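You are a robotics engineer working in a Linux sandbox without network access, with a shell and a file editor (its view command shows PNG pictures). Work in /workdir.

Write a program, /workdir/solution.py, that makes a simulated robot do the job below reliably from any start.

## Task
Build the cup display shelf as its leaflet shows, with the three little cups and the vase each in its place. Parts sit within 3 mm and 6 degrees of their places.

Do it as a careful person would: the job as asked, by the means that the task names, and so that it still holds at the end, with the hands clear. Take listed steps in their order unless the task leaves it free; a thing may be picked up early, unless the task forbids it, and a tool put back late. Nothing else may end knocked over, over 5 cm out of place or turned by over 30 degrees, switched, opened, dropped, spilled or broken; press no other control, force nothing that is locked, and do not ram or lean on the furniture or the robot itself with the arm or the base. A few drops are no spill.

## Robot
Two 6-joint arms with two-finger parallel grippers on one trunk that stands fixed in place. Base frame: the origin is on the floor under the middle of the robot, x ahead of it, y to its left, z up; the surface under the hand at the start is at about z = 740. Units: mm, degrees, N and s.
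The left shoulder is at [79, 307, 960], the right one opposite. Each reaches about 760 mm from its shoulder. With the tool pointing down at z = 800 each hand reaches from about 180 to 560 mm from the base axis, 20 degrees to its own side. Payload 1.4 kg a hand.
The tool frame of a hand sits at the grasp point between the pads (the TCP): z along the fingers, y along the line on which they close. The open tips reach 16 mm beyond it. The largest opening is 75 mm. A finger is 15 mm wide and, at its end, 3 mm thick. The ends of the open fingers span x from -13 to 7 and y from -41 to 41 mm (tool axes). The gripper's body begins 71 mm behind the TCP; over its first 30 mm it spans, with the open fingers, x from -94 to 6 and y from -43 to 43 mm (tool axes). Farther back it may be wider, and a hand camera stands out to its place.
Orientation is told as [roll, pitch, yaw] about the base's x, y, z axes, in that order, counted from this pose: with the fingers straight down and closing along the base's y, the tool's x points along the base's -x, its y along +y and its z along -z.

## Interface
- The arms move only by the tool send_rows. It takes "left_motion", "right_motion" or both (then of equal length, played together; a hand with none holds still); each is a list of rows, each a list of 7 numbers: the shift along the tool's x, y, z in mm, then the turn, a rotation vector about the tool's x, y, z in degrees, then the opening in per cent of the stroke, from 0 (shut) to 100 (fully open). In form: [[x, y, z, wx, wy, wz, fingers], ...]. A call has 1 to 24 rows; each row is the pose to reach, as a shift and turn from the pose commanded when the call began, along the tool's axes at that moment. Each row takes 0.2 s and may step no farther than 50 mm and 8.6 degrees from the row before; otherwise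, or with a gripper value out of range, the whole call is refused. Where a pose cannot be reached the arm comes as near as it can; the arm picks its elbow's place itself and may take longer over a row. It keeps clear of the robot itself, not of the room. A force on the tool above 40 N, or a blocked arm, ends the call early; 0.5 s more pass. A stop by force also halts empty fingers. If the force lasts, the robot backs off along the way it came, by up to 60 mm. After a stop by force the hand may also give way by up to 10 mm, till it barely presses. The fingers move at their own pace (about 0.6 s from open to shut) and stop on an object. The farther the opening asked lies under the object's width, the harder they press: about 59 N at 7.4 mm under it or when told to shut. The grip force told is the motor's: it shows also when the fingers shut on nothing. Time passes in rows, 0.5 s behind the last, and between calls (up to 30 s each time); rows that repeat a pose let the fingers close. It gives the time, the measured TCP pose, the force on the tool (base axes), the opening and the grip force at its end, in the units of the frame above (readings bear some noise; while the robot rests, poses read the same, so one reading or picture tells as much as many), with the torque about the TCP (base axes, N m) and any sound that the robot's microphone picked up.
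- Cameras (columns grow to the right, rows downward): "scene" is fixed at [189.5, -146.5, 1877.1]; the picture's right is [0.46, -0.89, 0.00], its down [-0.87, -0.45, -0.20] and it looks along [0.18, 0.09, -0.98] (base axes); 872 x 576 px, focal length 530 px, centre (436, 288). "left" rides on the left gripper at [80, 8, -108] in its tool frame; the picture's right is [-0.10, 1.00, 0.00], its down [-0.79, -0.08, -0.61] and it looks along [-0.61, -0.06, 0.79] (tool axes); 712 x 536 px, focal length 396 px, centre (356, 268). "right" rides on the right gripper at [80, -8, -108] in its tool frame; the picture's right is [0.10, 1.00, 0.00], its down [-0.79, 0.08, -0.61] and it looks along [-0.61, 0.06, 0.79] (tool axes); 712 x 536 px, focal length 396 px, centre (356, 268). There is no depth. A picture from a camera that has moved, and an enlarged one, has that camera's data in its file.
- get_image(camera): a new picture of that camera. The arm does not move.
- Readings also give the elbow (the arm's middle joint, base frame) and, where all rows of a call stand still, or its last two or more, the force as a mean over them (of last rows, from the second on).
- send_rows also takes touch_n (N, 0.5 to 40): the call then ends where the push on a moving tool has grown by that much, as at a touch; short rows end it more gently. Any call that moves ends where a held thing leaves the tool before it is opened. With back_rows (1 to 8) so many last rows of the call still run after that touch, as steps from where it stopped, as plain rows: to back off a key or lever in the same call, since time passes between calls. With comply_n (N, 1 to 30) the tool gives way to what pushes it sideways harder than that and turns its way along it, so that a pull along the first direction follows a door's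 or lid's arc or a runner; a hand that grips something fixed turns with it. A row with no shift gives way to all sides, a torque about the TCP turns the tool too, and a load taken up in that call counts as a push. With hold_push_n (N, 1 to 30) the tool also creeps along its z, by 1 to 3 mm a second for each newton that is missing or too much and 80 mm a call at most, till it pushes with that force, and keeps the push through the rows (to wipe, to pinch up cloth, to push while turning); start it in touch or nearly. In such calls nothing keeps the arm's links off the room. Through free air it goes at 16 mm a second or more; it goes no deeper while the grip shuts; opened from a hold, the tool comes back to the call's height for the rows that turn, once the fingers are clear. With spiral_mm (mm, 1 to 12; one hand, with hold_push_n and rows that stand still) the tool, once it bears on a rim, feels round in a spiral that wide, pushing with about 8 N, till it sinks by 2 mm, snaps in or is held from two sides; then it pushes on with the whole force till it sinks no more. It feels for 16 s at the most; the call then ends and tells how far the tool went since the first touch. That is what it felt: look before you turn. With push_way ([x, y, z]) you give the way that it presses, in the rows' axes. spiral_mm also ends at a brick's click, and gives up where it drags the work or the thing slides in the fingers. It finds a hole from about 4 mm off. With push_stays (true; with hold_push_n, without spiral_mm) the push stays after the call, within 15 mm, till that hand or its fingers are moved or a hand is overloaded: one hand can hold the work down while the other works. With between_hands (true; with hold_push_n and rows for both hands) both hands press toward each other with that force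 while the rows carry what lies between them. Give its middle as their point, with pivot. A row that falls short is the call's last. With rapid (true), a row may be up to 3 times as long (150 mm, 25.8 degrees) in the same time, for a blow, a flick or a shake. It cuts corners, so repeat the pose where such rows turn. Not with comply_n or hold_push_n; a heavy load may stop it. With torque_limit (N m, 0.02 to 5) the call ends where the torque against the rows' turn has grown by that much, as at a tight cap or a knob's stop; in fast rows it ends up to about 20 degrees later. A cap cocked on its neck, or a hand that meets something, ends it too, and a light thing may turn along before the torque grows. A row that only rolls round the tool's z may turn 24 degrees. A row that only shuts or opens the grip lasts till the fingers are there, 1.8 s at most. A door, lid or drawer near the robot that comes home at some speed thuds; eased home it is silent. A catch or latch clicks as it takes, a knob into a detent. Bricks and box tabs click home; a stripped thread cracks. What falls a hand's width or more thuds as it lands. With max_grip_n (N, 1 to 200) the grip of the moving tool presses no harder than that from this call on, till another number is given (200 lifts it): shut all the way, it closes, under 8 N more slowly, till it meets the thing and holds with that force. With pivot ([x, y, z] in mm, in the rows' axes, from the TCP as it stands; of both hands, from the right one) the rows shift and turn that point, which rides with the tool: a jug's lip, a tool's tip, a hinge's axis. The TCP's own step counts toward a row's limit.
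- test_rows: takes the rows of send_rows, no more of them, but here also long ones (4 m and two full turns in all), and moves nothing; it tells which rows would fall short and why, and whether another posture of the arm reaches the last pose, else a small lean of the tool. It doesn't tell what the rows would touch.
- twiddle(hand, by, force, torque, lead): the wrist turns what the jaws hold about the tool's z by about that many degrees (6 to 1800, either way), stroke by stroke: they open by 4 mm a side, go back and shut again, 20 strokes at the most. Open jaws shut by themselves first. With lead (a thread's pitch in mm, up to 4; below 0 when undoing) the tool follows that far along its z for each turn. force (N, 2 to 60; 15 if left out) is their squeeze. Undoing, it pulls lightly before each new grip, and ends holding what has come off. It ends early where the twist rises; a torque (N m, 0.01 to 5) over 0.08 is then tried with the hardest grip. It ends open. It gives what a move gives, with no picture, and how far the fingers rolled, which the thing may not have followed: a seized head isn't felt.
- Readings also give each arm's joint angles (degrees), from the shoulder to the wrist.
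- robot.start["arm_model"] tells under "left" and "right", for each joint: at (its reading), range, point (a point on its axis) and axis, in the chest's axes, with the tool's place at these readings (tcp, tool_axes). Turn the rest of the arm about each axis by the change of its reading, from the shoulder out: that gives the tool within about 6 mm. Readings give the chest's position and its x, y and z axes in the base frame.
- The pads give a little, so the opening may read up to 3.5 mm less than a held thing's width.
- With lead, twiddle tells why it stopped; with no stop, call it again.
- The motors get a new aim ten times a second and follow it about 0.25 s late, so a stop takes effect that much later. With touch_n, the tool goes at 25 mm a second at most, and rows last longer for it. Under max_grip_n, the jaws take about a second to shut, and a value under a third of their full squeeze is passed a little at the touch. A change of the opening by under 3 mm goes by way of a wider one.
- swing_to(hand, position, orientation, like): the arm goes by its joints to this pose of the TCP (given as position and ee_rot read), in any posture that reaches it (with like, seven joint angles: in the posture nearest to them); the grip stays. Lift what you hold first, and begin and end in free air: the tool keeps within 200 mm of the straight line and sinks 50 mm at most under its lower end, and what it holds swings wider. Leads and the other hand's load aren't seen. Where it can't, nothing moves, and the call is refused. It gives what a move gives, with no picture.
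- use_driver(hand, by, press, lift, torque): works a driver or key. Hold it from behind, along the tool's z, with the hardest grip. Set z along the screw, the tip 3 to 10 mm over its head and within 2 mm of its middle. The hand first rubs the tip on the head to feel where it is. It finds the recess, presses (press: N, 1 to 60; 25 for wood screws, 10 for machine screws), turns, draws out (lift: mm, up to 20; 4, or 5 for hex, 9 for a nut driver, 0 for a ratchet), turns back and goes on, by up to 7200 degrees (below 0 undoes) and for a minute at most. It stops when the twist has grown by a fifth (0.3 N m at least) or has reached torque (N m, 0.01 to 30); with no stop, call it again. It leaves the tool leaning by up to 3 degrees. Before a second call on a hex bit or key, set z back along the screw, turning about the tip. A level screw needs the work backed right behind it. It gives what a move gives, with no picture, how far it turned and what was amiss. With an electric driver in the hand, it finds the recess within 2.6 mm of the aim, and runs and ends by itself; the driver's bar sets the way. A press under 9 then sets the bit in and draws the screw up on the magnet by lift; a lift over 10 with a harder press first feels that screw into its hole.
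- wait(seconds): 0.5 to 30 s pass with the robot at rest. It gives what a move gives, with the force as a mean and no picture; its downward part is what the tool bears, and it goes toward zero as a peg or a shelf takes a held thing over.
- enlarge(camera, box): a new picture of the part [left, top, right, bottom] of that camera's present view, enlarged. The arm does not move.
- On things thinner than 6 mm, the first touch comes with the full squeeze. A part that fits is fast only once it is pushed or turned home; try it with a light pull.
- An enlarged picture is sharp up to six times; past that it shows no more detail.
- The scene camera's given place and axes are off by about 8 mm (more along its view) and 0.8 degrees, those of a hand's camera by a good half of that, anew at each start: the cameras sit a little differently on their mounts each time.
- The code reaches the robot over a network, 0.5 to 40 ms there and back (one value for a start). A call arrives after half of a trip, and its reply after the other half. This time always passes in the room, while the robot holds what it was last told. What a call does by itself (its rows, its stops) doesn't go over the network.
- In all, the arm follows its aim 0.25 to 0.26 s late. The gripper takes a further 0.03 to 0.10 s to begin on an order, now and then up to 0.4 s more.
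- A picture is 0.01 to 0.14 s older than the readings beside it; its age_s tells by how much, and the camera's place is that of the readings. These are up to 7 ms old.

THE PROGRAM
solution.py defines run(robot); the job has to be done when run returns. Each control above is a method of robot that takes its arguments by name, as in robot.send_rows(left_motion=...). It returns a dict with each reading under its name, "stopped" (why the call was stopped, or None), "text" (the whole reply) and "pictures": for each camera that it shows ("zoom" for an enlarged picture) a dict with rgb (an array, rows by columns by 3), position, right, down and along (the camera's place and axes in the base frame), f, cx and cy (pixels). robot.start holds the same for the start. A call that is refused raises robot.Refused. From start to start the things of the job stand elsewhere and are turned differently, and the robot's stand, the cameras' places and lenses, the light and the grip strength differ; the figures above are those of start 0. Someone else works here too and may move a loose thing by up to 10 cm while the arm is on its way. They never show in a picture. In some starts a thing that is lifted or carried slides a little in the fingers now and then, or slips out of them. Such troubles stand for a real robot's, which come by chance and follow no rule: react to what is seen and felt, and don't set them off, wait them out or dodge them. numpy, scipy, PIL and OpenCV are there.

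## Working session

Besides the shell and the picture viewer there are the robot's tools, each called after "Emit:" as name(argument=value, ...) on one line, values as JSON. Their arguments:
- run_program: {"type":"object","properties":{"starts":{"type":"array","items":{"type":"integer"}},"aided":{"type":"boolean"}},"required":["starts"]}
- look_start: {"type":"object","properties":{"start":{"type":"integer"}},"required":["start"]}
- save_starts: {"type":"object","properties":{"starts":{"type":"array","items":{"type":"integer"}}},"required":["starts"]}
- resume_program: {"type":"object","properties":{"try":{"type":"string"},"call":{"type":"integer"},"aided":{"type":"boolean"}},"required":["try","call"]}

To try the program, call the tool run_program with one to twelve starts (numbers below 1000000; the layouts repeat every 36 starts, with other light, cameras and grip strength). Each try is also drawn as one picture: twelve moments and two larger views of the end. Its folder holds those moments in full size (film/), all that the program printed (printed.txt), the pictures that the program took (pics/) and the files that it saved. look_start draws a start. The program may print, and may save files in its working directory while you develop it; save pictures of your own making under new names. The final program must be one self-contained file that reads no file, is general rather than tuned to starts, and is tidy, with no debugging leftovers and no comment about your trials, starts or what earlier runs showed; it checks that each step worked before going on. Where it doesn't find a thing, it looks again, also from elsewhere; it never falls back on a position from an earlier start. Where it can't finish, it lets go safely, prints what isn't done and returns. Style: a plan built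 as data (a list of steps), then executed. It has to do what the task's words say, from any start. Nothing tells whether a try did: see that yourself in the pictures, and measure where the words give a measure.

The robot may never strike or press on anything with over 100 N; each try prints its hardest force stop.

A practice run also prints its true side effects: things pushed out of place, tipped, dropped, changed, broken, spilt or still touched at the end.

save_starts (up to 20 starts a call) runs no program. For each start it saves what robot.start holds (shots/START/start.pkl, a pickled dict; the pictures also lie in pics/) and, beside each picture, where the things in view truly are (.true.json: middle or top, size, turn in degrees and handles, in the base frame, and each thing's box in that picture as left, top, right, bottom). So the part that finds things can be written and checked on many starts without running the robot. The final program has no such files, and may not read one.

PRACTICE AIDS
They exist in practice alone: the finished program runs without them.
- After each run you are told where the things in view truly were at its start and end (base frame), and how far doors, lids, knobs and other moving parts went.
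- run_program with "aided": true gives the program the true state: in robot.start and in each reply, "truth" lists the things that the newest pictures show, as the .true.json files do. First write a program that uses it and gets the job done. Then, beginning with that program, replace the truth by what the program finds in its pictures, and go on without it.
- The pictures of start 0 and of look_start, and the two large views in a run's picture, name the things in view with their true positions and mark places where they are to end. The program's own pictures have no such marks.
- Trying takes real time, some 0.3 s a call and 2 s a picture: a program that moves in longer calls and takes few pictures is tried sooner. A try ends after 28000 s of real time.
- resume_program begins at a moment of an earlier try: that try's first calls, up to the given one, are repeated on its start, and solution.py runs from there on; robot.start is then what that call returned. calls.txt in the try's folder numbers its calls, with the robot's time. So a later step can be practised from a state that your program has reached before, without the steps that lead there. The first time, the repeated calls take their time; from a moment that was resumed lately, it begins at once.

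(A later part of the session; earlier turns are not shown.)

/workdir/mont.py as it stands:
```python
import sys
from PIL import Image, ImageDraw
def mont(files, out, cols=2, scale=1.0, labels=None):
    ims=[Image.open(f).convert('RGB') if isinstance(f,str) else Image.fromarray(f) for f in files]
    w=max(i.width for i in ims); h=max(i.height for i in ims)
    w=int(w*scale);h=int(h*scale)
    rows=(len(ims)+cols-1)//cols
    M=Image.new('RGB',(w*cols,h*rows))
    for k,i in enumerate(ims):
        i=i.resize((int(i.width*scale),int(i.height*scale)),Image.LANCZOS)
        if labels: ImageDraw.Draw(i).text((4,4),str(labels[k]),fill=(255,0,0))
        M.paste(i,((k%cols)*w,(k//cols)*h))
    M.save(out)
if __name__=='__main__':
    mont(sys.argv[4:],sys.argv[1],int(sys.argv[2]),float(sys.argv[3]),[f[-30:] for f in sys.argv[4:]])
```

Emit:
run_program(starts=[15,16,17,36,37,39,40,41,43,44])

```text
start 15: the program ran to its end; ended at 1554 s after 790 calls; force stops 0; side effects: none; picture: runs/022_start15/film.png
truly, at the start (base frame, mm): shelf plinth middle [402.0, 63.0, 751.0], turned -96.0 degrees; short upright middle [267.0, 494.0, 783.0], turned -82.0 degrees; short upright middle [274.0, 444.0, 783.0], turned -82.0 degrees; tall upright middle [347.0, 505.0, 817.0], turned -82.0 degrees; short upright middle [360.0, 405.0, 783.0], turned -82.0 degrees; tall upright middle [353.0, 455.0, 817.0], turned -82.0 degrees; short upright middle [367.0, 356.0, 783.0], turned -82.0 degrees; four-slot board middle [536.0, 176.0, 746.0], turned -99.0 degrees; three-slot board middle [536.0, -80.0, 746.0], turned 94.0 degrees; long top board middle [280.0, 25.0, 746.0], turned -101.0 degrees; end crest middle [542.0, 380.0, 760.0], turned -38.0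 degrees; end crest middle [282.0, 204.0, 760.0], turned 64.0 degrees; thimble cup middle [536.0, -413.0, 756.0], turned -14.0 degrees; little vase middle [390.0, -154.0, 781.0], turned -15.0 degrees; thimble cup middle [301.0, -191.0, 756.0], turned -97.0 degrees; thimble cup middle [462.0, -200.0, 756.0], turned -166.0 degrees
truly, at the end (base frame, mm): shelf plinth middle [402.0, 63.0, 751.0], turned -96.0 degrees; short upright middle [403.0, 68.0, 856.0], turned -96.0 degrees; short upright middle [396.0, 9.0, 923.0], turned 84.0 degrees; tall upright middle [412.0, 152.0, 890.0], turned 84.0 degrees; short upright middle [400.0, 43.0, 789.0], turned -96.0 degrees; tall upright middle [389.0, -51.0, 823.0], turned 84.0 degrees; short upright middle [415.0, 178.0, 789.0], turned -96.0 degrees; four-slot board middle [408.0, 110.0, 823.0], turned -96.0 degrees; three-slot board middle [396.0, 9.0, 890.0], turned 83.0 degrees; long top board middle [404.0, 81.0, 957.0], turned 84.0 degrees; end crest middle [414.0, 176.0, 972.0], turned -96.0 degrees; end crest middle [394.0, -14.0, 972.0], turned 85.0 degrees; thimble cup middle [407.0, 110.0, 778.0], turned 41.0 degrees; little vase middle [395.0, -4.0, 803.0], turned -158.0 degrees; thimble cup middle [407.0, 111.0, 845.0], turned -50.0 degrees; thimble cup middle [404.0, 82.0, 979.0], turned -90.0 degrees
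top upright: it has slipped out
top board: it has slipped out
The shelf is built.

start 16: the program ran to its end; ended at 1594 s after 736 calls; force stops 0; side effects: none; picture: runs/022_start16/film.png
truly, at the start (base frame, mm): shelf plinth middle [497.0, -65.0, 751.0], turned -86.0 degrees; short upright middle [456.0, 320.0, 783.0], turned -103.0 degrees; short upright middle [445.0, 271.0, 783.0], turned -103.0 degrees; tall upright middle [534.0, 302.0, 817.0], turned -103.0 degrees; short upright middle [512.0, 205.0, 783.0], turned -103.0 degrees; tall upright middle [523.0, 253.0, 817.0], turned -103.0 degrees; short upright middle [501.0, 156.0, 783.0], turned -103.0 degrees; four-slot board middle [623.0, -5.0, 746.0], turned -81.0 degrees; three-slot board middle [630.0, -262.0, 746.0], turned -113.0 degrees; long top board middle [441.0, -272.0, 746.0], turned -179.0 degrees; end crest middle [538.0, 442.0, 760.0], turned -88.0 degrees; end crest middle [363.0, -60.0, 760.0], turned 37.0 degrees; thimble cup middle [342.0, -172.0, 756.0], turned 176.0 degrees; little vase middle [401.0, -339.0, 781.0], turned -173.0 degrees; thimble cup middle [577.0, -457.0, 756.0], turned -20.0 degrees; thimble cup middle [427.0, -432.0, 756.0], turned 85.0 degrees
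truly, at the end (base frame, mm): shelf plinth middle [497.0, -65.0, 751.0], turned -86.0 degrees; short upright middle [500.0, -120.0, 923.0], turned -86.0 degrees; short upright middle [498.0, -85.0, 789.0], turned -86.0 degrees; tall upright middle [491.0, 25.0, 890.0], turned -85.0 degrees; short upright middle [497.0, -60.0, 856.0], turned -86.0 degrees; tall upright middle [504.0, -180.0, 823.0], turned -86.0 degrees; short upright middle [490.0, 49.0, 789.0], turned -86.0 degrees; four-slot board middle [494.0, -18.0, 823.0], turned -86.0 degrees; three-slot board middle [501.0, -120.0, 890.0], turned -86.0 degrees; long top board middle [496.0, -48.0, 957.0], turned -86.0 degrees; end crest middle [490.0, 48.0, 972.0], turned 93.0 degrees; end crest middle [502.0, -143.0, 972.0], turned 93.0 degrees; thimble cup middle [494.0, -18.0, 778.0], turned 148.0 degrees; little vase middle [501.0, -133.0, 803.0], turned 51.0 degrees; thimble cup middle [493.0, -18.0, 845.0], turned 37.0 degrees; thimble cup middle [496.0, -48.0, 979.0], turned 0.0 degrees
four-slot board: stopped in row 10 (right hand): the held thing left the tool; the commanded pose is now the measured one
blue cup: it has slipped out
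left crest: it has slipped out
left crest: the fingers do not get round it
The shelf is built.

start 17: the program ran to its end; ended at 2055 s after 1012 calls; force stops 0; side effects: none; picture: runs/022_start17/film.png
truly, at the start (base frame, mm): shelf plinth middle [465.0, -65.0, 751.0], turned -77.0 degrees; short upright middle [416.0, 304.0, 783.0], turned -91.0 degrees; short upright middle [415.0, 254.0, 783.0], turned -91.0 degrees; tall upright middle [496.0, 303.0, 817.0], turned -91.0 degrees; short upright middle [494.0, 203.0, 783.0], turned -91.0 degrees; tall upright middle [495.0, 253.0, 817.0], turned -91.0 degrees; short upright middle [494.0, 153.0, 783.0], turned -91.0 degrees; four-slot board middle [607.0, 113.0, 746.0], turned -100.0 degrees; three-slot board middle [588.0, -154.0, 746.0], turned -92.0 degrees; long top board middle [453.0, -578.0, 746.0], turned 148.0 degrees; end crest middle [621.0, 263.0, 760.0], turned -115.0 degrees; end crest middle [306.0, 100.0, 760.0], turned 83.0 degrees; thimble cup middle [327.0, -166.0, 756.0], turned -163.0 degrees; little vase middle [363.0, -279.0, 781.0], turned 109.0 degrees; thimble cup middle [481.0, -331.0, 756.0], turned -3.0 degrees; thimble cup middle [552.0, -350.0, 756.0], turned 111.0 degrees
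truly, at the end (base frame, mm): shelf plinth middle [465.0, -65.0, 751.0], turned -77.0 degrees; short upright middle [477.0, -119.0, 923.0], turned -77.0 degrees; short upright middle [469.0, -84.0, 789.0], turned -77.0 degrees; tall upright middle [490.0, -177.0, 823.0], turned -77.0 degrees; short upright middle [464.0, -60.0, 856.0], turned -77.0 degrees; tall upright middle [445.0, 23.0, 890.0], turned -77.0 degrees; short upright middle [440.0, 48.0, 789.0], turned -77.0 degrees; four-slot board middle [454.0, -19.0, 823.0], turned 103.0 degrees; three-slot board middle [477.0, -119.0, 890.0], turned -77.0 degrees; long top board middle [460.0, -48.0, 957.0], turned -77.0 degrees; end crest middle [482.0, -142.0, 972.0], turned 103.0 degrees; end crest middle [440.0, 45.0, 972.0], turned 103.0 degrees; thimble cup middle [455.0, -18.0, 778.0], turned 40.0 degrees; little vase middle [480.0, -131.0, 803.0], turned -41.0 degrees; thimble cup middle [454.0, -20.0, 845.0], turned -105.0 degrees; thimble cup middle [461.0, -48.0, 979.0], turned 89.0 degrees
blue cup: it has slipped out
top board: it has slipped out
The shelf is built.

start 36: the program ran to its end; ended at 1567 s after 757 calls; force stops 0; side effects: none; picture: runs/022_start36/film.png
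truly, at the start (base frame, mm): shelf plinth middle [469.0, -117.0, 751.0], turned -101.0 degrees; short upright middle [391.0, 254.0, 783.0], turned -69.0 degrees; short upright middle [409.0, 207.0, 783.0], turned -69.0 degrees; tall upright middle [466.0, 282.0, 817.0], turned -69.0 degrees; short upright middle [502.0, 189.0, 783.0], turned -69.0 degrees; tall upright middle [484.0, 236.0, 817.0], turned -69.0 degrees; short upright middle [519.0, 142.0, 783.0], turned -69.0 degrees; four-slot board middle [598.0, -53.0, 746.0], turned -93.0 degrees; three-slot board middle [322.0, -120.0, 746.0], turned -97.0 degrees; long top board middle [380.0, -438.0, 746.0], turned 84.0 degrees; end crest middle [454.0, 368.0, 760.0], turned 132.0 degrees; end crest middle [349.0, 30.0, 760.0], turned -123.0 degrees; thimble cup middle [286.0, -248.0, 756.0], turned -85.0 degrees; little vase middle [526.0, -457.0, 781.0], turned 121.0 degrees; thimble cup middle [604.0, -481.0, 756.0], turned 176.0 degrees; thimble cup middle [551.0, -343.0, 756.0], turned 178.0 degrees
truly, at the end (base frame, mm): shelf plinth middle [469.0, -117.0, 751.0], turned -101.0 degrees; short upright middle [458.0, -172.0, 923.0], turned -101.0 degrees; short upright middle [465.0, -137.0, 789.0], turned -101.0 degrees; tall upright middle [448.0, -230.0, 823.0], turned -101.0 degrees; short upright middle [469.0, -112.0, 856.0], turned -101.0 degrees; tall upright middle [485.0, -29.0, 890.0], turned -101.0 degrees; short upright middle [491.0, -4.0, 789.0], turned -101.0 degrees; four-slot board middle [478.0, -71.0, 823.0], turned -101.0 degrees; three-slot board middle [458.0, -172.0, 890.0], turned 80.0 degrees; long top board middle [471.0, -100.0, 957.0], turned 79.0 degrees; end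 crest middle [489.0, -6.0, 972.0], turned 79.0 degrees; end crest middle [454.0, -194.0, 972.0], turned -101.0 degrees; thimble cup middle [477.0, -70.0, 778.0], turned 172.0 degrees; little vase middle [456.0, -183.0, 803.0], turned 10.0 degrees; thimble cup middle [478.0, -71.0, 845.0], turned -152.0 degrees; thimble cup middle [470.0, -100.0, 979.0], turned -154.0 degrees
low left upright: it has slipped out
left crest: it has slipped out
The shelf is built.

start 37: the program ran to its end; ended at 1870 s after 750 calls; force stops 0; side effects: none; picture: runs/022_start37/film.png
truly, at the start (base frame, mm): shelf plinth middle [324.0, -43.0, 751.0], turned -95.0 degrees; short upright middle [321.0, 338.0, 783.0], turned -85.0 degrees; short upright middle [325.0, 288.0, 783.0], turned -85.0 degrees; tall upright middle [400.0, 345.0, 817.0], turned -85.0 degrees; short upright middle [409.0, 245.0, 783.0], turned -85.0 degrees; tall upright middle [405.0, 295.0, 817.0], turned -85.0 degrees; short upright middle [413.0, 195.0, 783.0], turned -85.0 degrees; four-slot board middle [509.0, 48.0, 746.0], turned -96.0 degrees; three-slot board middle [458.0, -217.0, 746.0], turned -63.0 degrees; long top board middle [340.0, -456.0, 746.0], turned 56.0 degrees; end crest middle [422.0, 50.0, 760.0], turned 172.0 degrees; end crest middle [208.0, 121.0, 760.0], turned 90.0 degrees; thimble cup middle [213.0, 4.0, 756.0], turned -71.0 degrees; little vase middle [214.0, -267.0, 781.0], turned -179.0 degrees; thimble cup middle [217.0, -84.0, 756.0], turned 109.0 degrees; thimble cup middle [347.0, -282.0, 756.0], turned 143.0 degrees
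truly, at the end (base frame, mm): shelf plinth middle [324.0, -43.0, 751.0], turned -95.0 degrees; short upright middle [321.0, 338.0, 783.0], turned -85.0 degrees; short upright middle [325.0, 288.0, 783.0], turned -85.0 degrees; tall upright middle [315.0, -157.0, 823.0], turned -95.0 degrees; tall upright middle [492.0, 302.0, 777.0], turned -85.0 degrees; short upright middle [334.0, 72.0, 789.0], turned -95.0 degrees; four-slot board middle [328.0, 5.0, 823.0], turned -95.0 degrees; three-slot board middle [458.0, -217.0, 746.0], turned -63.0 degrees; long top board middle [340.0, -456.0, 746.0], turned 56.0 degrees; end crest middle [422.0, 50.0, 760.0], turned 172.0 degrees; end crest middle [240.0, 157.0, 760.0], turned 1.0 degrees; little vase middle [318.0, -109.0, 803.0], turned 12.0 degrees; thimble cup middle [327.0, 4.0, 845.0], turned -148.0 degrees; thimble cup middle [347.0, -282.0, 756.0], turned 143.0 degrees; slotted parts holder middle [367.0, 267.0, 748.0], turned -85.0 degrees; little tea tin middle [250.0, -805.0, 753.0], turned -120.0 degrees
blue cup: it has slipped out
right crest: it has slipped out
vase: it has slipped out
four-slot board: it has slipped out
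four-slot board: it has slipped out
blue cup: it does not lie as it did
tall left upright: it has slipped out
tall left upright: it is not to be seen
tall left upright: it is not to be seen
tall left upright: it is not to be seen
Not done: tall left upright, second middle upright, three-slot board, top upright, top board, white cup, left crest, right crest

start 39: the program ran to its end; ended at 1106 s after 418 calls; force stops 0; side effects: none; picture: runs/022_start39/film.png
truly, at the start (base frame, mm): shelf plinth middle [381.0, 5.0, 751.0], turned -86.0 degrees; short upright middle [374.0, 362.0, 783.0], turned -87.0 degrees; short upright middle [377.0, 312.0, 783.0], turned -87.0 degrees; tall upright middle [454.0, 367.0, 817.0], turned -87.0 degrees; short upright middle [459.0, 267.0, 783.0], turned -87.0 degrees; tall upright middle [457.0, 317.0, 817.0], turned -87.0 degrees; short upright middle [462.0, 217.0, 783.0], turned -87.0 degrees; four-slot board middle [567.0, 155.0, 746.0], turned -84.0 degrees; three-slot board middle [530.0, -53.0, 746.0], turned -71.0 degrees; long top board middle [327.0, -277.0, 746.0], turned 113.0 degrees; end crest middle [507.0, 431.0, 760.0], turned 78.0 degrees; end crest middle [282.0, 316.0, 760.0], turned 179.0 degrees; thimble cup middle [543.0, -373.0, 756.0], turned 46.0 degrees; little vase middle [448.0, -403.0, 781.0], turned -37.0 degrees; thimble cup middle [271.0, -109.0, 756.0], turned 163.0 degrees; thimble cup middle [434.0, -226.0, 756.0], turned 91.0 degrees
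truly, at the end (base frame, mm): shelf plinth middle [381.0, 5.0, 751.0], turned -86.0 degrees; short upright middle [374.0, 362.0, 783.0], turned -87.0 degrees; short upright middle [382.0, -15.0, 789.0], turned -86.0 degrees; tall upright middle [454.0, 367.0, 817.0], turned -87.0 degrees; short upright middle [459.0, 267.0, 783.0], turned -87.0 degrees; tall upright middle [388.0, -109.0, 823.0], turned 94.0 degrees; short upright middle [373.0, 120.0, 789.0], turned -86.0 degrees; four-slot board middle [567.0, 155.0, 746.0], turned -84.0 degrees; three-slot board middle [530.0, -53.0, 746.0], turned -71.0 degrees; long top board middle [327.0, -277.0, 746.0], turned 113.0 degrees; end crest middle [507.0, 431.0, 760.0], turned 78.0 degrees; end crest middle [266.0, 67.0, 760.0], turned 1.0 degrees; thimble cup middle [378.0, 53.0, 778.0], turned -37.0 degrees; little vase middle [644.0, -259.0, 764.0], turned 58.0 degrees; thimble cup middle [271.0, -109.0, 756.0], turned 163.0 degrees; thimble cup middle [434.0, -226.0, 756.0], turned 91.0 degrees
right crest: it has slipped out
vase: it is hard to get at from this side
vase: it is hard to get at from this side
vase: it has slipped out
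vase: it is not to be seen
vase: it is not to be seen
Not done: vase, four-slot board, blue cup, tall left upright, second middle upright, three-slot board, top upright, top board, white cup, left crest, right crest

start 40: the program ran to its end; ended at 2071 s after 810 calls; force stops 0; side effects: none; picture: runs/022_start40/film.png
truly, at the start (base frame, mm): shelf plinth middle [469.0, -44.0, 751.0], turned -95.0 degrees; short upright middle [395.0, 349.0, 783.0], turned -91.0 degrees; short upright middle [395.0, 299.0, 783.0], turned -91.0 degrees; tall upright middle [475.0, 349.0, 817.0], turned -91.0 degrees; short upright middle [474.0, 249.0, 783.0], turned -91.0 degrees; tall upright middle [475.0, 299.0, 817.0], turned -91.0 degrees; short upright middle [474.0, 199.0, 783.0], turned -91.0 degrees; four-slot board middle [585.0, 80.0, 746.0], turned -90.0 degrees; three-slot board middle [340.0, -118.0, 746.0], turned 116.0 degrees; long top board middle [330.0, -338.0, 746.0], turned -91.0 degrees; end crest middle [567.0, 387.0, 760.0], turned -65.0 degrees; end crest middle [348.0, 32.0, 760.0], turned -74.0 degrees; thimble cup middle [502.0, -476.0, 756.0], turned 142.0 degrees; little vase middle [551.0, -371.0, 781.0], turned 96.0 degrees; thimble cup middle [604.0, -139.0, 756.0], turned 86.0 degrees; thimble cup middle [438.0, -395.0, 756.0], turned -25.0 degrees
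truly, at the end (base frame, mm): shelf plinth middle [469.0, -44.0, 751.0], turned -95.0 degrees; short upright middle [467.0, -64.0, 789.0], turned -95.0 degrees; short upright middle [395.0, 299.0, 783.0], turned -90.0 degrees; tall upright middle [568.0, 348.0, 776.0], turned -91.0 degrees; short upright middle [474.0, 249.0, 783.0], turned -90.0 degrees; tall upright middle [460.0, -159.0, 823.0], turned -94.0 degrees; short upright middle [478.0, 71.0, 789.0], turned -95.0 degrees; four-slot board middle [473.0, 3.0, 823.0], turned -95.0 degrees; three-slot board middle [340.0, -118.0, 746.0], turned 116.0 degrees; long top board middle [330.0, -338.0, 746.0], turned -91.0 degrees; end crest middle [567.0, 387.0, 760.0], turned -65.0 degrees; end crest middle [348.0, 32.0, 760.0], turned -74.0 degrees; thimble cup middle [473.0, 4.0, 778.0], turned -170.0 degrees; little vase middle [464.0, -111.0, 803.0], turned -16.0 degrees; thimble cup middle [473.0, 4.0, 845.0], turned 34.0 degrees; thimble cup middle [438.0, -395.0, 756.0], turned -25.0 degrees
tall right upright: it has slipped out
blue cup: it has slipped out
tall left upright: it does not lie as it did
tall left upright: it is not to be seen
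tall left upright: it is not to be seen
tall left upright: it is not to be seen
Not done: tall left upright, second middle upright, three-slot board, top upright, top board, white cup, left crest, right crest

start 41: the program ran to its end; ended at 2004 s after 948 calls; force stops 0; side effects: none; picture: runs/022_start41/film.png
truly, at the start (base frame, mm): shelf plinth middle [467.0, 37.0, 751.0], turned 121.0 degrees; short upright middle [485.0, 375.0, 783.0], turned -90.0 degrees; short upright middle [485.0, 325.0, 783.0], turned -90.0 degrees; tall upright middle [565.0, 375.0, 817.0], turned -90.0 degrees; short upright middle [565.0, 275.0, 783.0], turned -90.0 degrees; tall upright middle [565.0, 325.0, 817.0], turned -90.0 degrees; short upright middle [565.0, 225.0, 783.0], turned -90.0 degrees; four-slot board middle [650.0, 60.0, 746.0], turned -89.0 degrees; three-slot board middle [650.0, -127.0, 746.0], turned -87.0 degrees; long top board middle [436.0, -305.0, 746.0], turned 80.0 degrees; end crest middle [383.0, 253.0, 760.0], turned 51.0 degrees; end crest middle [528.0, 453.0, 760.0], turned -81.0 degrees; thimble cup middle [577.0, -164.0, 756.0], turned -99.0 degrees; little vase middle [640.0, -251.0, 781.0], turned 58.0 degrees; thimble cup middle [555.0, -486.0, 756.0], turned -84.0 degrees; thimble cup middle [578.0, -341.0, 756.0], turned 124.0 degrees
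truly, at the end (base frame, mm): shelf plinth middle [467.0, 37.0, 751.0], turned 121.0 degrees; short upright middle [456.0, 54.0, 789.0], turned -59.0 degrees; short upright middle [470.0, 32.0, 856.0], turned -59.0 degrees; tall upright middle [513.0, -41.0, 890.0], turned 121.0 degrees; short upright middle [438.0, 84.0, 923.0], turned -59.0 degrees; tall upright middle [407.0, 135.0, 823.0], turned -58.0 degrees; short upright middle [527.0, -62.0, 789.0], turned -59.0 degrees; four-slot board middle [491.0, -4.0, 823.0], turned -59.0 degrees; three-slot board middle [438.0, 84.0, 890.0], turned -59.0 degrees; long top board middle [475.0, 22.0, 957.0], turned 121.0 degrees; end crest middle [426.0, 104.0, 972.0], turned -58.0 degrees; end crest middle [524.0, -60.0, 972.0], turned 121.0 degrees; thimble cup middle [492.0, -4.0, 778.0], turned -79.0 degrees; little vase middle [431.0, 95.0, 803.0], turned -138.0 degrees; thimble cup middle [492.0, -6.0, 845.0], turned -27.0 degrees; thimble cup middle [476.0, 22.0, 979.0], turned -149.0 degrees
vase: it does not lie as it did
tall left upright: it has slipped out
right crest: it has slipped out
right crest: it is not to be seen
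The shelf is built.

start 43: the program ran to its end; ended at 1516 s after 746 calls; force stops 0; side effects: none; picture: runs/022_start43/film.png
truly, at the start (base frame, mm): shelf plinth middle [404.0, -81.0, 751.0], turned -87.0 degrees; short upright middle [504.0, 256.0, 783.0], turned -86.0 degrees; short upright middle [508.0, 206.0, 783.0], turned -86.0 degrees; tall upright middle [584.0, 262.0, 817.0], turned -86.0 degrees; short upright middle [591.0, 162.0, 783.0], turned -86.0 degrees; tall upright middle [588.0, 212.0, 817.0], turned -86.0 degrees; short upright middle [595.0, 113.0, 783.0], turned -86.0 degrees; four-slot board middle [585.0, -24.0, 746.0], turned -92.0 degrees; three-slot board middle [510.0, -202.0, 746.0], turned -90.0 degrees; long top board middle [357.0, -357.0, 746.0], turned -74.0 degrees; end crest middle [308.0, 34.0, 760.0], turned -5.0 degrees; end crest middle [418.0, 164.0, 760.0], turned -59.0 degrees; thimble cup middle [585.0, -329.0, 756.0], turned -17.0 degrees; little vase middle [593.0, -582.0, 781.0], turned 87.0 degrees; thimble cup middle [555.0, -451.0, 756.0], turned -58.0 degrees; slotted parts holder middle [550.0, 184.0, 748.0], turned -86.0 degrees
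truly, at the end (base frame, mm): shelf plinth middle [404.0, -81.0, 751.0], turned -87.0 degrees; short upright middle [405.0, -101.0, 789.0], turned -87.0 degrees; short upright middle [398.0, 34.0, 789.0], turned -87.0 degrees; tall upright middle [410.0, -196.0, 823.0], turned -87.0 degrees; short upright middle [404.0, -76.0, 856.0], turned -87.0 degrees; tall upright middle [399.0, 9.0, 890.0], turned -86.0 degrees; short upright middle [407.0, -136.0, 923.0], turned -87.0 degrees; four-slot board middle [402.0, -33.0, 823.0], turned 93.0 degrees; three-slot board middle [407.0, -136.0, 890.0], turned -87.0 degrees; long top board middle [403.0, -63.0, 957.0], turned -87.0 degrees; end crest middle [408.0, -158.0, 972.0], turned -87.0 degrees; end crest middle [398.0, 32.0, 972.0], turned -87.0 degrees; little vase middle [408.0, -149.0, 803.0], turned -18.0 degrees; thimble cup middle [402.0, -33.0, 845.0], turned -45.0 degrees; thimble cup middle [403.0, -63.0, 979.0], turned -4.0 degrees
vase: it has slipped out
The shelf is built.

start 44: the program ran to its end; ended at 1998 s after 718 calls; force stops 0; side effects: none; picture: runs/022_start44/film.png
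truly, at the start (base frame, mm): shelf plinth middle [486.0, -42.0, 751.0], turned -88.0 degrees; short upright middle [489.0, 398.0, 783.0], turned -92.0 degrees; short upright middle [487.0, 348.0, 783.0], turned -92.0 degrees; tall upright middle [568.0, 395.0, 817.0], turned -92.0 degrees; short upright middle [565.0, 295.0, 783.0], turned -92.0 degrees; tall upright middle [567.0, 345.0, 817.0], turned -92.0 degrees; short upright middle [563.0, 246.0, 783.0], turned -92.0 degrees; four-slot board middle [603.0, 83.0, 746.0], turned -94.0 degrees; three-slot board middle [592.0, -100.0, 746.0], turned -88.0 degrees; long top board middle [351.0, -172.0, 746.0], turned 91.0 degrees; end crest middle [386.0, 37.0, 760.0], turned -59.0 degrees; end crest middle [348.0, 360.0, 760.0], turned 113.0 degrees; thimble cup middle [559.0, -310.0, 756.0], turned -83.0 degrees; little vase middle [479.0, -440.0, 781.0], turned -42.0 degrees; thimble cup middle [472.0, -289.0, 756.0], turned -99.0 degrees; thimble cup middle [349.0, -434.0, 756.0], turned 151.0 degrees
truly, at the end (base frame, mm): shelf plinth middle [486.0, -42.0, 751.0], turned -88.0 degrees; short upright middle [489.0, 398.0, 783.0], turned -92.0 degrees; short upright middle [487.0, -62.0, 789.0], turned -88.0 degrees; tall upright middle [490.0, -157.0, 823.0], turned -88.0 degrees; short upright middle [565.0, 295.0, 783.0], turned -92.0 degrees; tall upright middle [623.0, -55.0, 752.0], turned 136.0 degrees; short upright middle [482.0, 73.0, 789.0], turned -88.0 degrees; four-slot board middle [602.0, 83.0, 746.0], turned -95.0 degrees; three-slot board middle [354.0, -349.0, 746.0], turned -180.0 degrees; long top board middle [351.0, -172.0, 746.0], turned 91.0 degrees; end crest middle [386.0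, 37.0, 760.0], turned -59.0 degrees; end crest middle [348.0, 360.0, 760.0], turned 113.0 degrees; thimble cup middle [485.0, 6.0, 778.0], turned -39.0 degrees; little vase middle [799.0, -220.0, 764.0], turned 154.0 degrees; thimble cup middle [472.0, -289.0, 756.0], turned -99.0 degrees; thimble cup middle [349.0, -434.0, 756.0], turned 151.0 degrees
tall right upright: it has slipped out
tall right upright: it has slipped out
vase: it has slipped out
vase: it is not to be seen
vase: it is not to be seen
vase: it is not to be seen
Not done: vase, four-slot board, blue cup, tall left upright, second middle upright, three-slot board, top upright, top board, white cup, left crest, right crest
```

```bash
cd /workdir; for s in 40 37; do echo "--- $s"; grep -h "SAID\|SHOVE\|MAKEWAY\|TRANSFER\|=====\|LOST\|DROP\|+[a-z]" runs/022_start$s/log.txt | cut -c1-200 | sed 's/ q \[.*//' | tail -n +3 | grep -v "snapshot" | tail -28; done
```

```text
--- 40
[ 477 c26 t73] TRANSFER short11 left w12 depth 40 tilt 10>10 [471. 187. 756.] -> [475.  58. 762.] GOAL
[ 605 c61 t172] TRANSFER short8 left w12 depth 40 tilt 30>30 [394. 337. 756.] -> [465. -76. 762.] GOAL
[ 754 c90 t239] TRANSFER tall6 left w12 depth 50 tilt 50>50 [474. 337. 756.] -> [ 456. -171.  762.] GOAL
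[ 798 c102 t289] DROP tall6 [472. 337. 857.]
[ 801 c104 t291] SAID tall right upright: it has slipped out
[ 936 c146 t411] look 46 left 7 good +tall6[ 205 -519  768]
[ 952 c151 t426] look 47 right 1 good LOST:tall6[474 336 756]
[1100 c195 t564] TRANSFER tall7 left w12 depth 60 tilt 50>50 [473. 286. 756.] -> [ 456. -172.  762.] GOAL
[1229 c236 t653] TRANSFER cup16 right w45 depth 30 tilt 20>20 [ 496. -490.  740.] -> [469. -10. 762.] GOAL
[1387 c288 t750] TRANSFER vase5 right w22 depth 30 tilt 10>10 [ 546. -385.  740.] -> [ 460. -124.  762.] GOAL
[1543 c338 t852] TRANSFER four2 left w34 depth 20 tilt 30>30 [582.  66. 740.] -> [470. -10. 817.] GOAL
[1667 c386 t944] TRANSFER cup14 right w45 depth 40 tilt 50>50 [ 601. -153.  740.] -> [469. -10. 829.] GOAL
[1700 c399 t986] DROP cup14 [ 602. -153.  779.]
[1702 c401 t988] SAID blue cup: it has slipped out
[1746 c415 t1028] look 127 right 8 good +cup14[ 602 -153  741]
[1759 c417 t1034] TRANSFER cup14 right w45 depth 40 tilt 50>50 [ 603. -153.  740.] -> [469. -10. 829.] GOAL
[1843 c444 t1099] look 137 left 11 good +tall6[ 247 -690  765] cup14(0.59 n27 d1.3) !cup16(0.46 n59 d0.0)
[1893 c466 t1125] TRANSFER cup14 left w45 depth 30 tilt 20>20 [471. -10. 829.] -> [470. -10. 829.] GOAL
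[1981 c504 t1193] TRANSFER cup14 left w45 depth 30 tilt 20>20 [468.  -8. 829.] -> [470. -10. 829.] GOAL
[2046 c528 t1240] TRANSFER tall6 right w12 depth 45 tilt 4>20 [ 247. -700.  768.] -> [278.  79. 768.] station
[2066 c533 t1265] look 173 right 0 good LOST:tall6[474 336 756]
[2066 c533 t1265] SAID tall left upright: it does not lie as it did
[2302 c619 t1506] SAID tall left upright: it is not to be seen
[2589 c701 t1736] look 236 left 5 good +tall6[ 191 -295  751]
[2604 c706 t1751] look 237 right 2 good LOST:tall6[475 336 756]
[2618 c711 t1768] SAID tall left upright: it is not to be seen
[2915 c795 t2021] SAID tall left upright: it is not to be seen
[2954 c810 t2071] SAID Not done: tall left upright, second middle upright, three-slot board, top upright, top board, white cup, left crest, right crest
--- 37
[1079 c211 t535] TRANSFER tall6 left w56 depth 45 tilt 20>20 [404. 343. 756.] -> [ 316. -160.  762.] GOAL
[1240 c273 t639] TRANSFER cup15 right w45 depth 25 tilt 10>10 [215.   2. 740.] -> [331.   2. 762.] GOAL
[1333 c303 t702] TRANSFER vase5 right w22 depth 30 tilt 10>10 [ 216. -270.  740.] -> [ 320. -113.  762.] GOAL
[1361 c313 t731] DROP vase5 [ 215. -270.  814.]
[1363 c315 t733] SAID vase: it has slipped out
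[1369 c317 t738] look 89 right 10 good +vase5[ 216 -270  740]
[1382 c320 t749] TRANSFER vase5 right w22 depth 30 tilt 20>20 [ 216. -270.  740.] -> [ 320. -113.  762.] GOAL
[1488 c353 t820] TRANSFER four2 left w34 depth 20 tilt 30>30 [512.  45. 740.] -> [331.   2. 817.] GOAL
[1527 c370 t865] SAID four-slot board: it has slipped out
[1533 c372 t870] look 105 left 5 good +four2[511  45 740]
[1542 c374 t874] TRANSFER four2 left w34 depth 20 tilt 30>30 [511.  45. 740.] -> [331.   2. 817.] GOAL
[1559 c383 t891] DROP four2 [507.  46. 759.]
[1561 c385 t894] SAID four-slot board: it has slipped out
[1569 c388 t900] look 109 left 5 good +four2[501  47 740]
[1578 c390 t905] TRANSFER four2 left w34 depth 20 tilt 25>25 [501.  47. 740.] -> [331.   2. 817.] GOAL
[1641 c415 t954] TRANSFER cup16 right w45 depth 25 tilt 0>0 [ 265. -369.  740.] -> [330.   2. 829.] GOAL
[1655 c420 t970] look 119 right 2 good LOST:cup16[ 265 -369  740]
[1655 c420 t970] SAID blue cup: it does not lie as it did
[1664 c423 t981] look 120 right 5 good +cup16[ 286 -312  740]
[1669 c425 t985] TRANSFER cup16 right w45 depth 25 tilt 0>0 [ 286. -312.  740.] -> [330.   2. 829.] GOAL
[1757 c460 t1050] TRANSFER tall7 left w12 depth 50 tilt 20>20 [408. 292. 756.] -> [334.  44. 829.] GOAL
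[1781 c473 t1082] DROP tall7 [404. 292. 832.]
[1783 c475 t1084] SAID tall left upright: it has slipped out
[2025 c558 t1326] SAID tall left upright: it is not to be seen
[2281 c645 t1578] SAID tall left upright: it is not to be seen
[2293 c648 t1586] look 200 left 7 good +tall7[395 290 790]
[2610 c740 t1838] SAID tall left upright: it is not to be seen
[2653 c750 t1870] SAID Not done: tall left upright, second middle upright, three-slot board, top upright, top board, white cup, left crest, right crest
```

View /workdir/runs/022_start40/film.png

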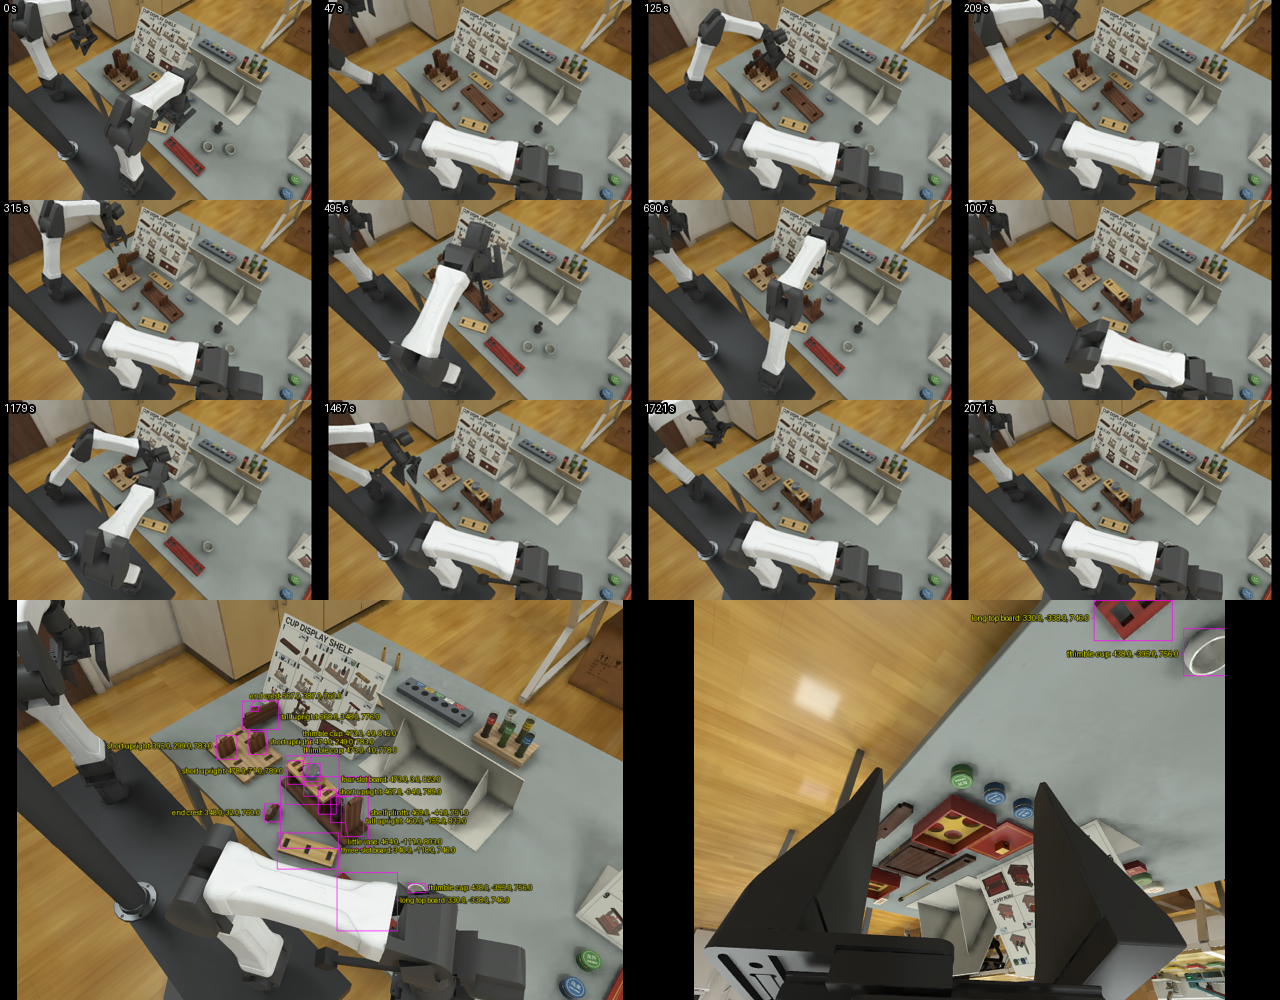

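```bash
cd /workdir; sed -n 196,268p src/e_*.py; cat dev.py
```

```text
        return cv2.dilate(mask, np.ones((5, 5), np.uint8)) > 0

    def candidates(self, sight, rest, cover, around, relief=None):
        """A few poses on the table where the colours and the upper edges of a group fit the picture.

        With a relief, they may also be tilted, and rest on whatever lies there.
        """
        picture, to_camera = self.picture, inv(self.camera()[0])
        shape = sight.group[0][0]
        skins = [(s.colour, moved(rest @ T, s.core)) for s, T in sight.group]
        skins = [(colour, p[RANDOM.choice(len(p), max(20 // len(skins), 4))]) for colour, p in skins]
        lines = moved(rest, shape.edges if shape.profile is None else shape.outline(rest[2, :3] * 1e4))
        long = length(lines[:, 1] - lines[:, 0])
        lines = lines[RANDOM.choice(len(lines), 300, p=long / long.sum())]
        ways = unit(lines[:, 1] - lines[:, 0])
        rim = lines[:, 0] + RANDOM.random((300, 1)) * (lines[:, 1] - lines[:, 0])
        upper = (shape.distance(moved(inv(rest), rim + (0, 0, 2.5))) > 0.4) & (np.abs(ways[:, 2]) < 0.9)
        rim, ways = rim[upper][:36], ways[upper][:36]

        middle = moved(rest, shape.centre[None])[0]
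        bearing = moved(rest, thinned(shape.skin[::-1], shape.radius / 2.5))

        def poses(x):
            T = shift(x[:, 0], x[:, 1], 0) @ turn(Z, x[:, 2])
            if relief is None:
                return T
            T = T @ shift(*middle) @ turn(X, x[:, 3]) @ turn(Y, x[:, 4]) @ shift(*-middle)
            return shift(0, 0, -relief.heights(moved(T, bearing)).min(1)) @ T

        def merit(x, blur):
            T = to_camera @ poses(x)
            total = 0
            for colour, points in skins:
                local = moved(T, points)
                pixels = picture.pixels(local)
                hidden = cover[picture.cells(pixels)] | ~picture.holds(local)
                total += np.where(hidden, 0.3, picture.coloured(pixels, colour)).mean(1) / len(skins)
            local = moved(T, rim)
            pixels = picture.pixels(local)
            normals = (picture.pixels(moved(T, rim + ways)) - pixels)[..., ::-1] * (-1, 1)
            gaps = picture.gap_to_edge(pixels, normals) * local[..., 2] / picture.f
            hidden = cover[picture.cells(pixels)] | ~picture.holds(local)
            return 0.6 * total + np.where(hidden, 0.25, 1 / (1 + (gaps / blur) ** 2)).mean(1)

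        area = WORK_AREA if around is None else [(c - 140, c + 140) for c in around[:2]]
        spots = grid(*[np.arange(a, b, 5) for a, b in area], [middle[2]])
        local = moved(to_camera, spots)
        pixels = picture.pixels(local)
        spots = spots[picture.holds(local) & ~cover[picture.cells(pixels)] & picture.coloured(pixels, shape.colour)]
        if len(spots) < 4:
            return []
        count = int(np.clip(len(spots) * 12, 1500, 7000))
        spots = RANDOM.normal(spots[RANDOM.choice(len(spots), count), :2], 0.15 * shape.radius)
        x = np.c_[spots, RANDOM.uniform(0, 360, count), RANDOM.laplace(0, 9, (count, 2))]
        for blur in (11, 8, 6, 4.5, 3.2, 2.2)[2 * (shape.radius < 100):]:
            x = x[np.argsort(-merit(x, blur))]
            x = x[np.sort(np.unique(np.floor(x[:, :3] / (14, 14, 45)), axis=0, return_index=True)[1])[:int(blur * 12)]]
            step, brood = 0.7 * blur * np.r_[1, 1, np.array([70, 50, 50]) / shape.radius], 40 if relief else 14
            x = np.r_[x, np.repeat(x, brood, 0) + RANDOM.normal(size=(brood * len(x), 5)) * step]
        merits, out = merit(x, 2.0), []
        while len(out) < 3 and merits.max() > 0.8:
            best = x[merits.argmax()]
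            out.append(poses(best[None])[0] @ rest)
            merits[length(x[:, :2] - best[:2]) < 0.5 * shape.radius] = 0
        return out


class World:
    """All parts, both arms and the fixed camera, kept up to date from pictures."""

    def __init__(self, start):
        self.belief = Belief()
        self.hands = [Hand(name, self.belief) for name in SIDES]
"""offline helpers"""
import core as c, numpy as np, cv2, json, pickle, glob
from mont import mont
np.set_printoptions(precision=2,suppress=True,linewidth=220)
NAMES={'shelf plinth':'plinth','short upright':'short upright','tall upright':'tall upright','four-slot board':'four-slot board','three-slot board':'three-slot board','long top board':'top board','end crest':'crest','thimble cup':'cup','little vase':'vase','slotted parts holder':'holder'}
SH=dict(c.KIT)
def truth(n):
    out={}
    for cam in ('scene','left','right'):
        for t in json.load(open(f'/workdir/shots/{n}/pics/000_{cam}.true.json'))['things']:
            if t['name'] in NAMES:
                s=SH[NAMES[t['name']]]; z=756 if isinstance(s,c.Upright) else 740+s.tenon
                out[t['name'],tuple(t['centre'])]=(NAMES[t['name']],c.shift(*t['centre'][:2],z)@c.turn(c.Z,t['yaw']))
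    P=[p for p in out.values() if p[0]!='holder']
    U=[T for s,T in P if s=='tall upright']; R=U[0].copy(); R[:3,3]=np.mean([T[:3,3] for T in U],0)
    S=np.mean([T[:3,3] for s,T in P if s=='short upright'],0)
    if (c.inv(R)@[*S,1])[1]>0: R=R@c.HALF_TURN
    return P+[('holder',R@c.shift(50,-40,-16))]
def overlay(view,m=c):
    img=view.picture.rgb.copy(); C=view.camera()[0]
    for p in view.world.parts:
        if not p.found: continue
        s=view.sight([p]); T=m.inv(C)@p.pose; pts,w,_=s.samples(T)
        if not len(pts): continue
        uv,n,_=s.project(T,pts,w); o,st=view.picture.nearest_edge(uv,n,2.)
        col=(0,255,0) if p.last_fit is not None and p.last_fit.good else (255,0,0)
        for u,a,b in zip(uv,o,st): cv2.circle(img,(int(u[0]*16),int(u[1]*16)),10,col if abs(a)<1.2 and b>.3 else (255,0,255),-1,cv2.LINE_AA,4)
    return img
def load(f):
    u=pickle.Unpickler(open(f,'rb')); u.persistent_load=lambda k: None if k=='ROBOT' else getattr(c,k); return u.load()
def pic(run,n):
    d=pickle.load(open(f'{run}/looks/{n:03d}.cam','rb')); d['rgb']=np.ascontiguousarray(cv2.imread(f'{run}/looks/{n:03d}.png')[...,::-1]); return d
def view_of(run,n):
    w,h=load(f'{run}/looks/{n:03d}.pkl'); return c.View(w,pic(run,n),h)
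def fake(hands):
    r={}
    for h in hands:
        T=c.tool_pose(h.side,h.q)@c.inv(c.DOWN)
        r[h.name+'_position']=T[:3,3]; r[h.name+'_ee_rot']=c.Rotation.from_matrix(T[:3,:3]).as_euler('xyz',degrees=True); r[h.name+'_grip_width']=h.width
    return r
def short(w,p): return p.name.replace(' upright', '').replace('-slot board', '').replace(' board', '') + str(w.parts.index(p))
def compare(w,n):
    T=truth(n); out=[]
    for p in w.parts:
        if p.support: continue
        if not p.found: out.append('MISSING '+short(w,p)); continue
        cand=[t for s,t in T if s==p.name]
        if not cand: out.append(short(w,p)+'?'); continue
        e=min((c.between(t,p.pose) for t in cand),key=lambda e:c.length(e[:2]))
        t=min(cand,key=lambda t:c.length((t-p.pose)[:2,3]))
        yaw=e[5] if p is w.plinth or p is w.holder else (e[5]+90)%180-90
        out.append('%s(%.0f %.0f %.1f%s)'%(short(w,p),*(p.pose-t)[:3,3],'' if p.shape.profile is not None else ' %.1fd'%yaw))
    return out
```

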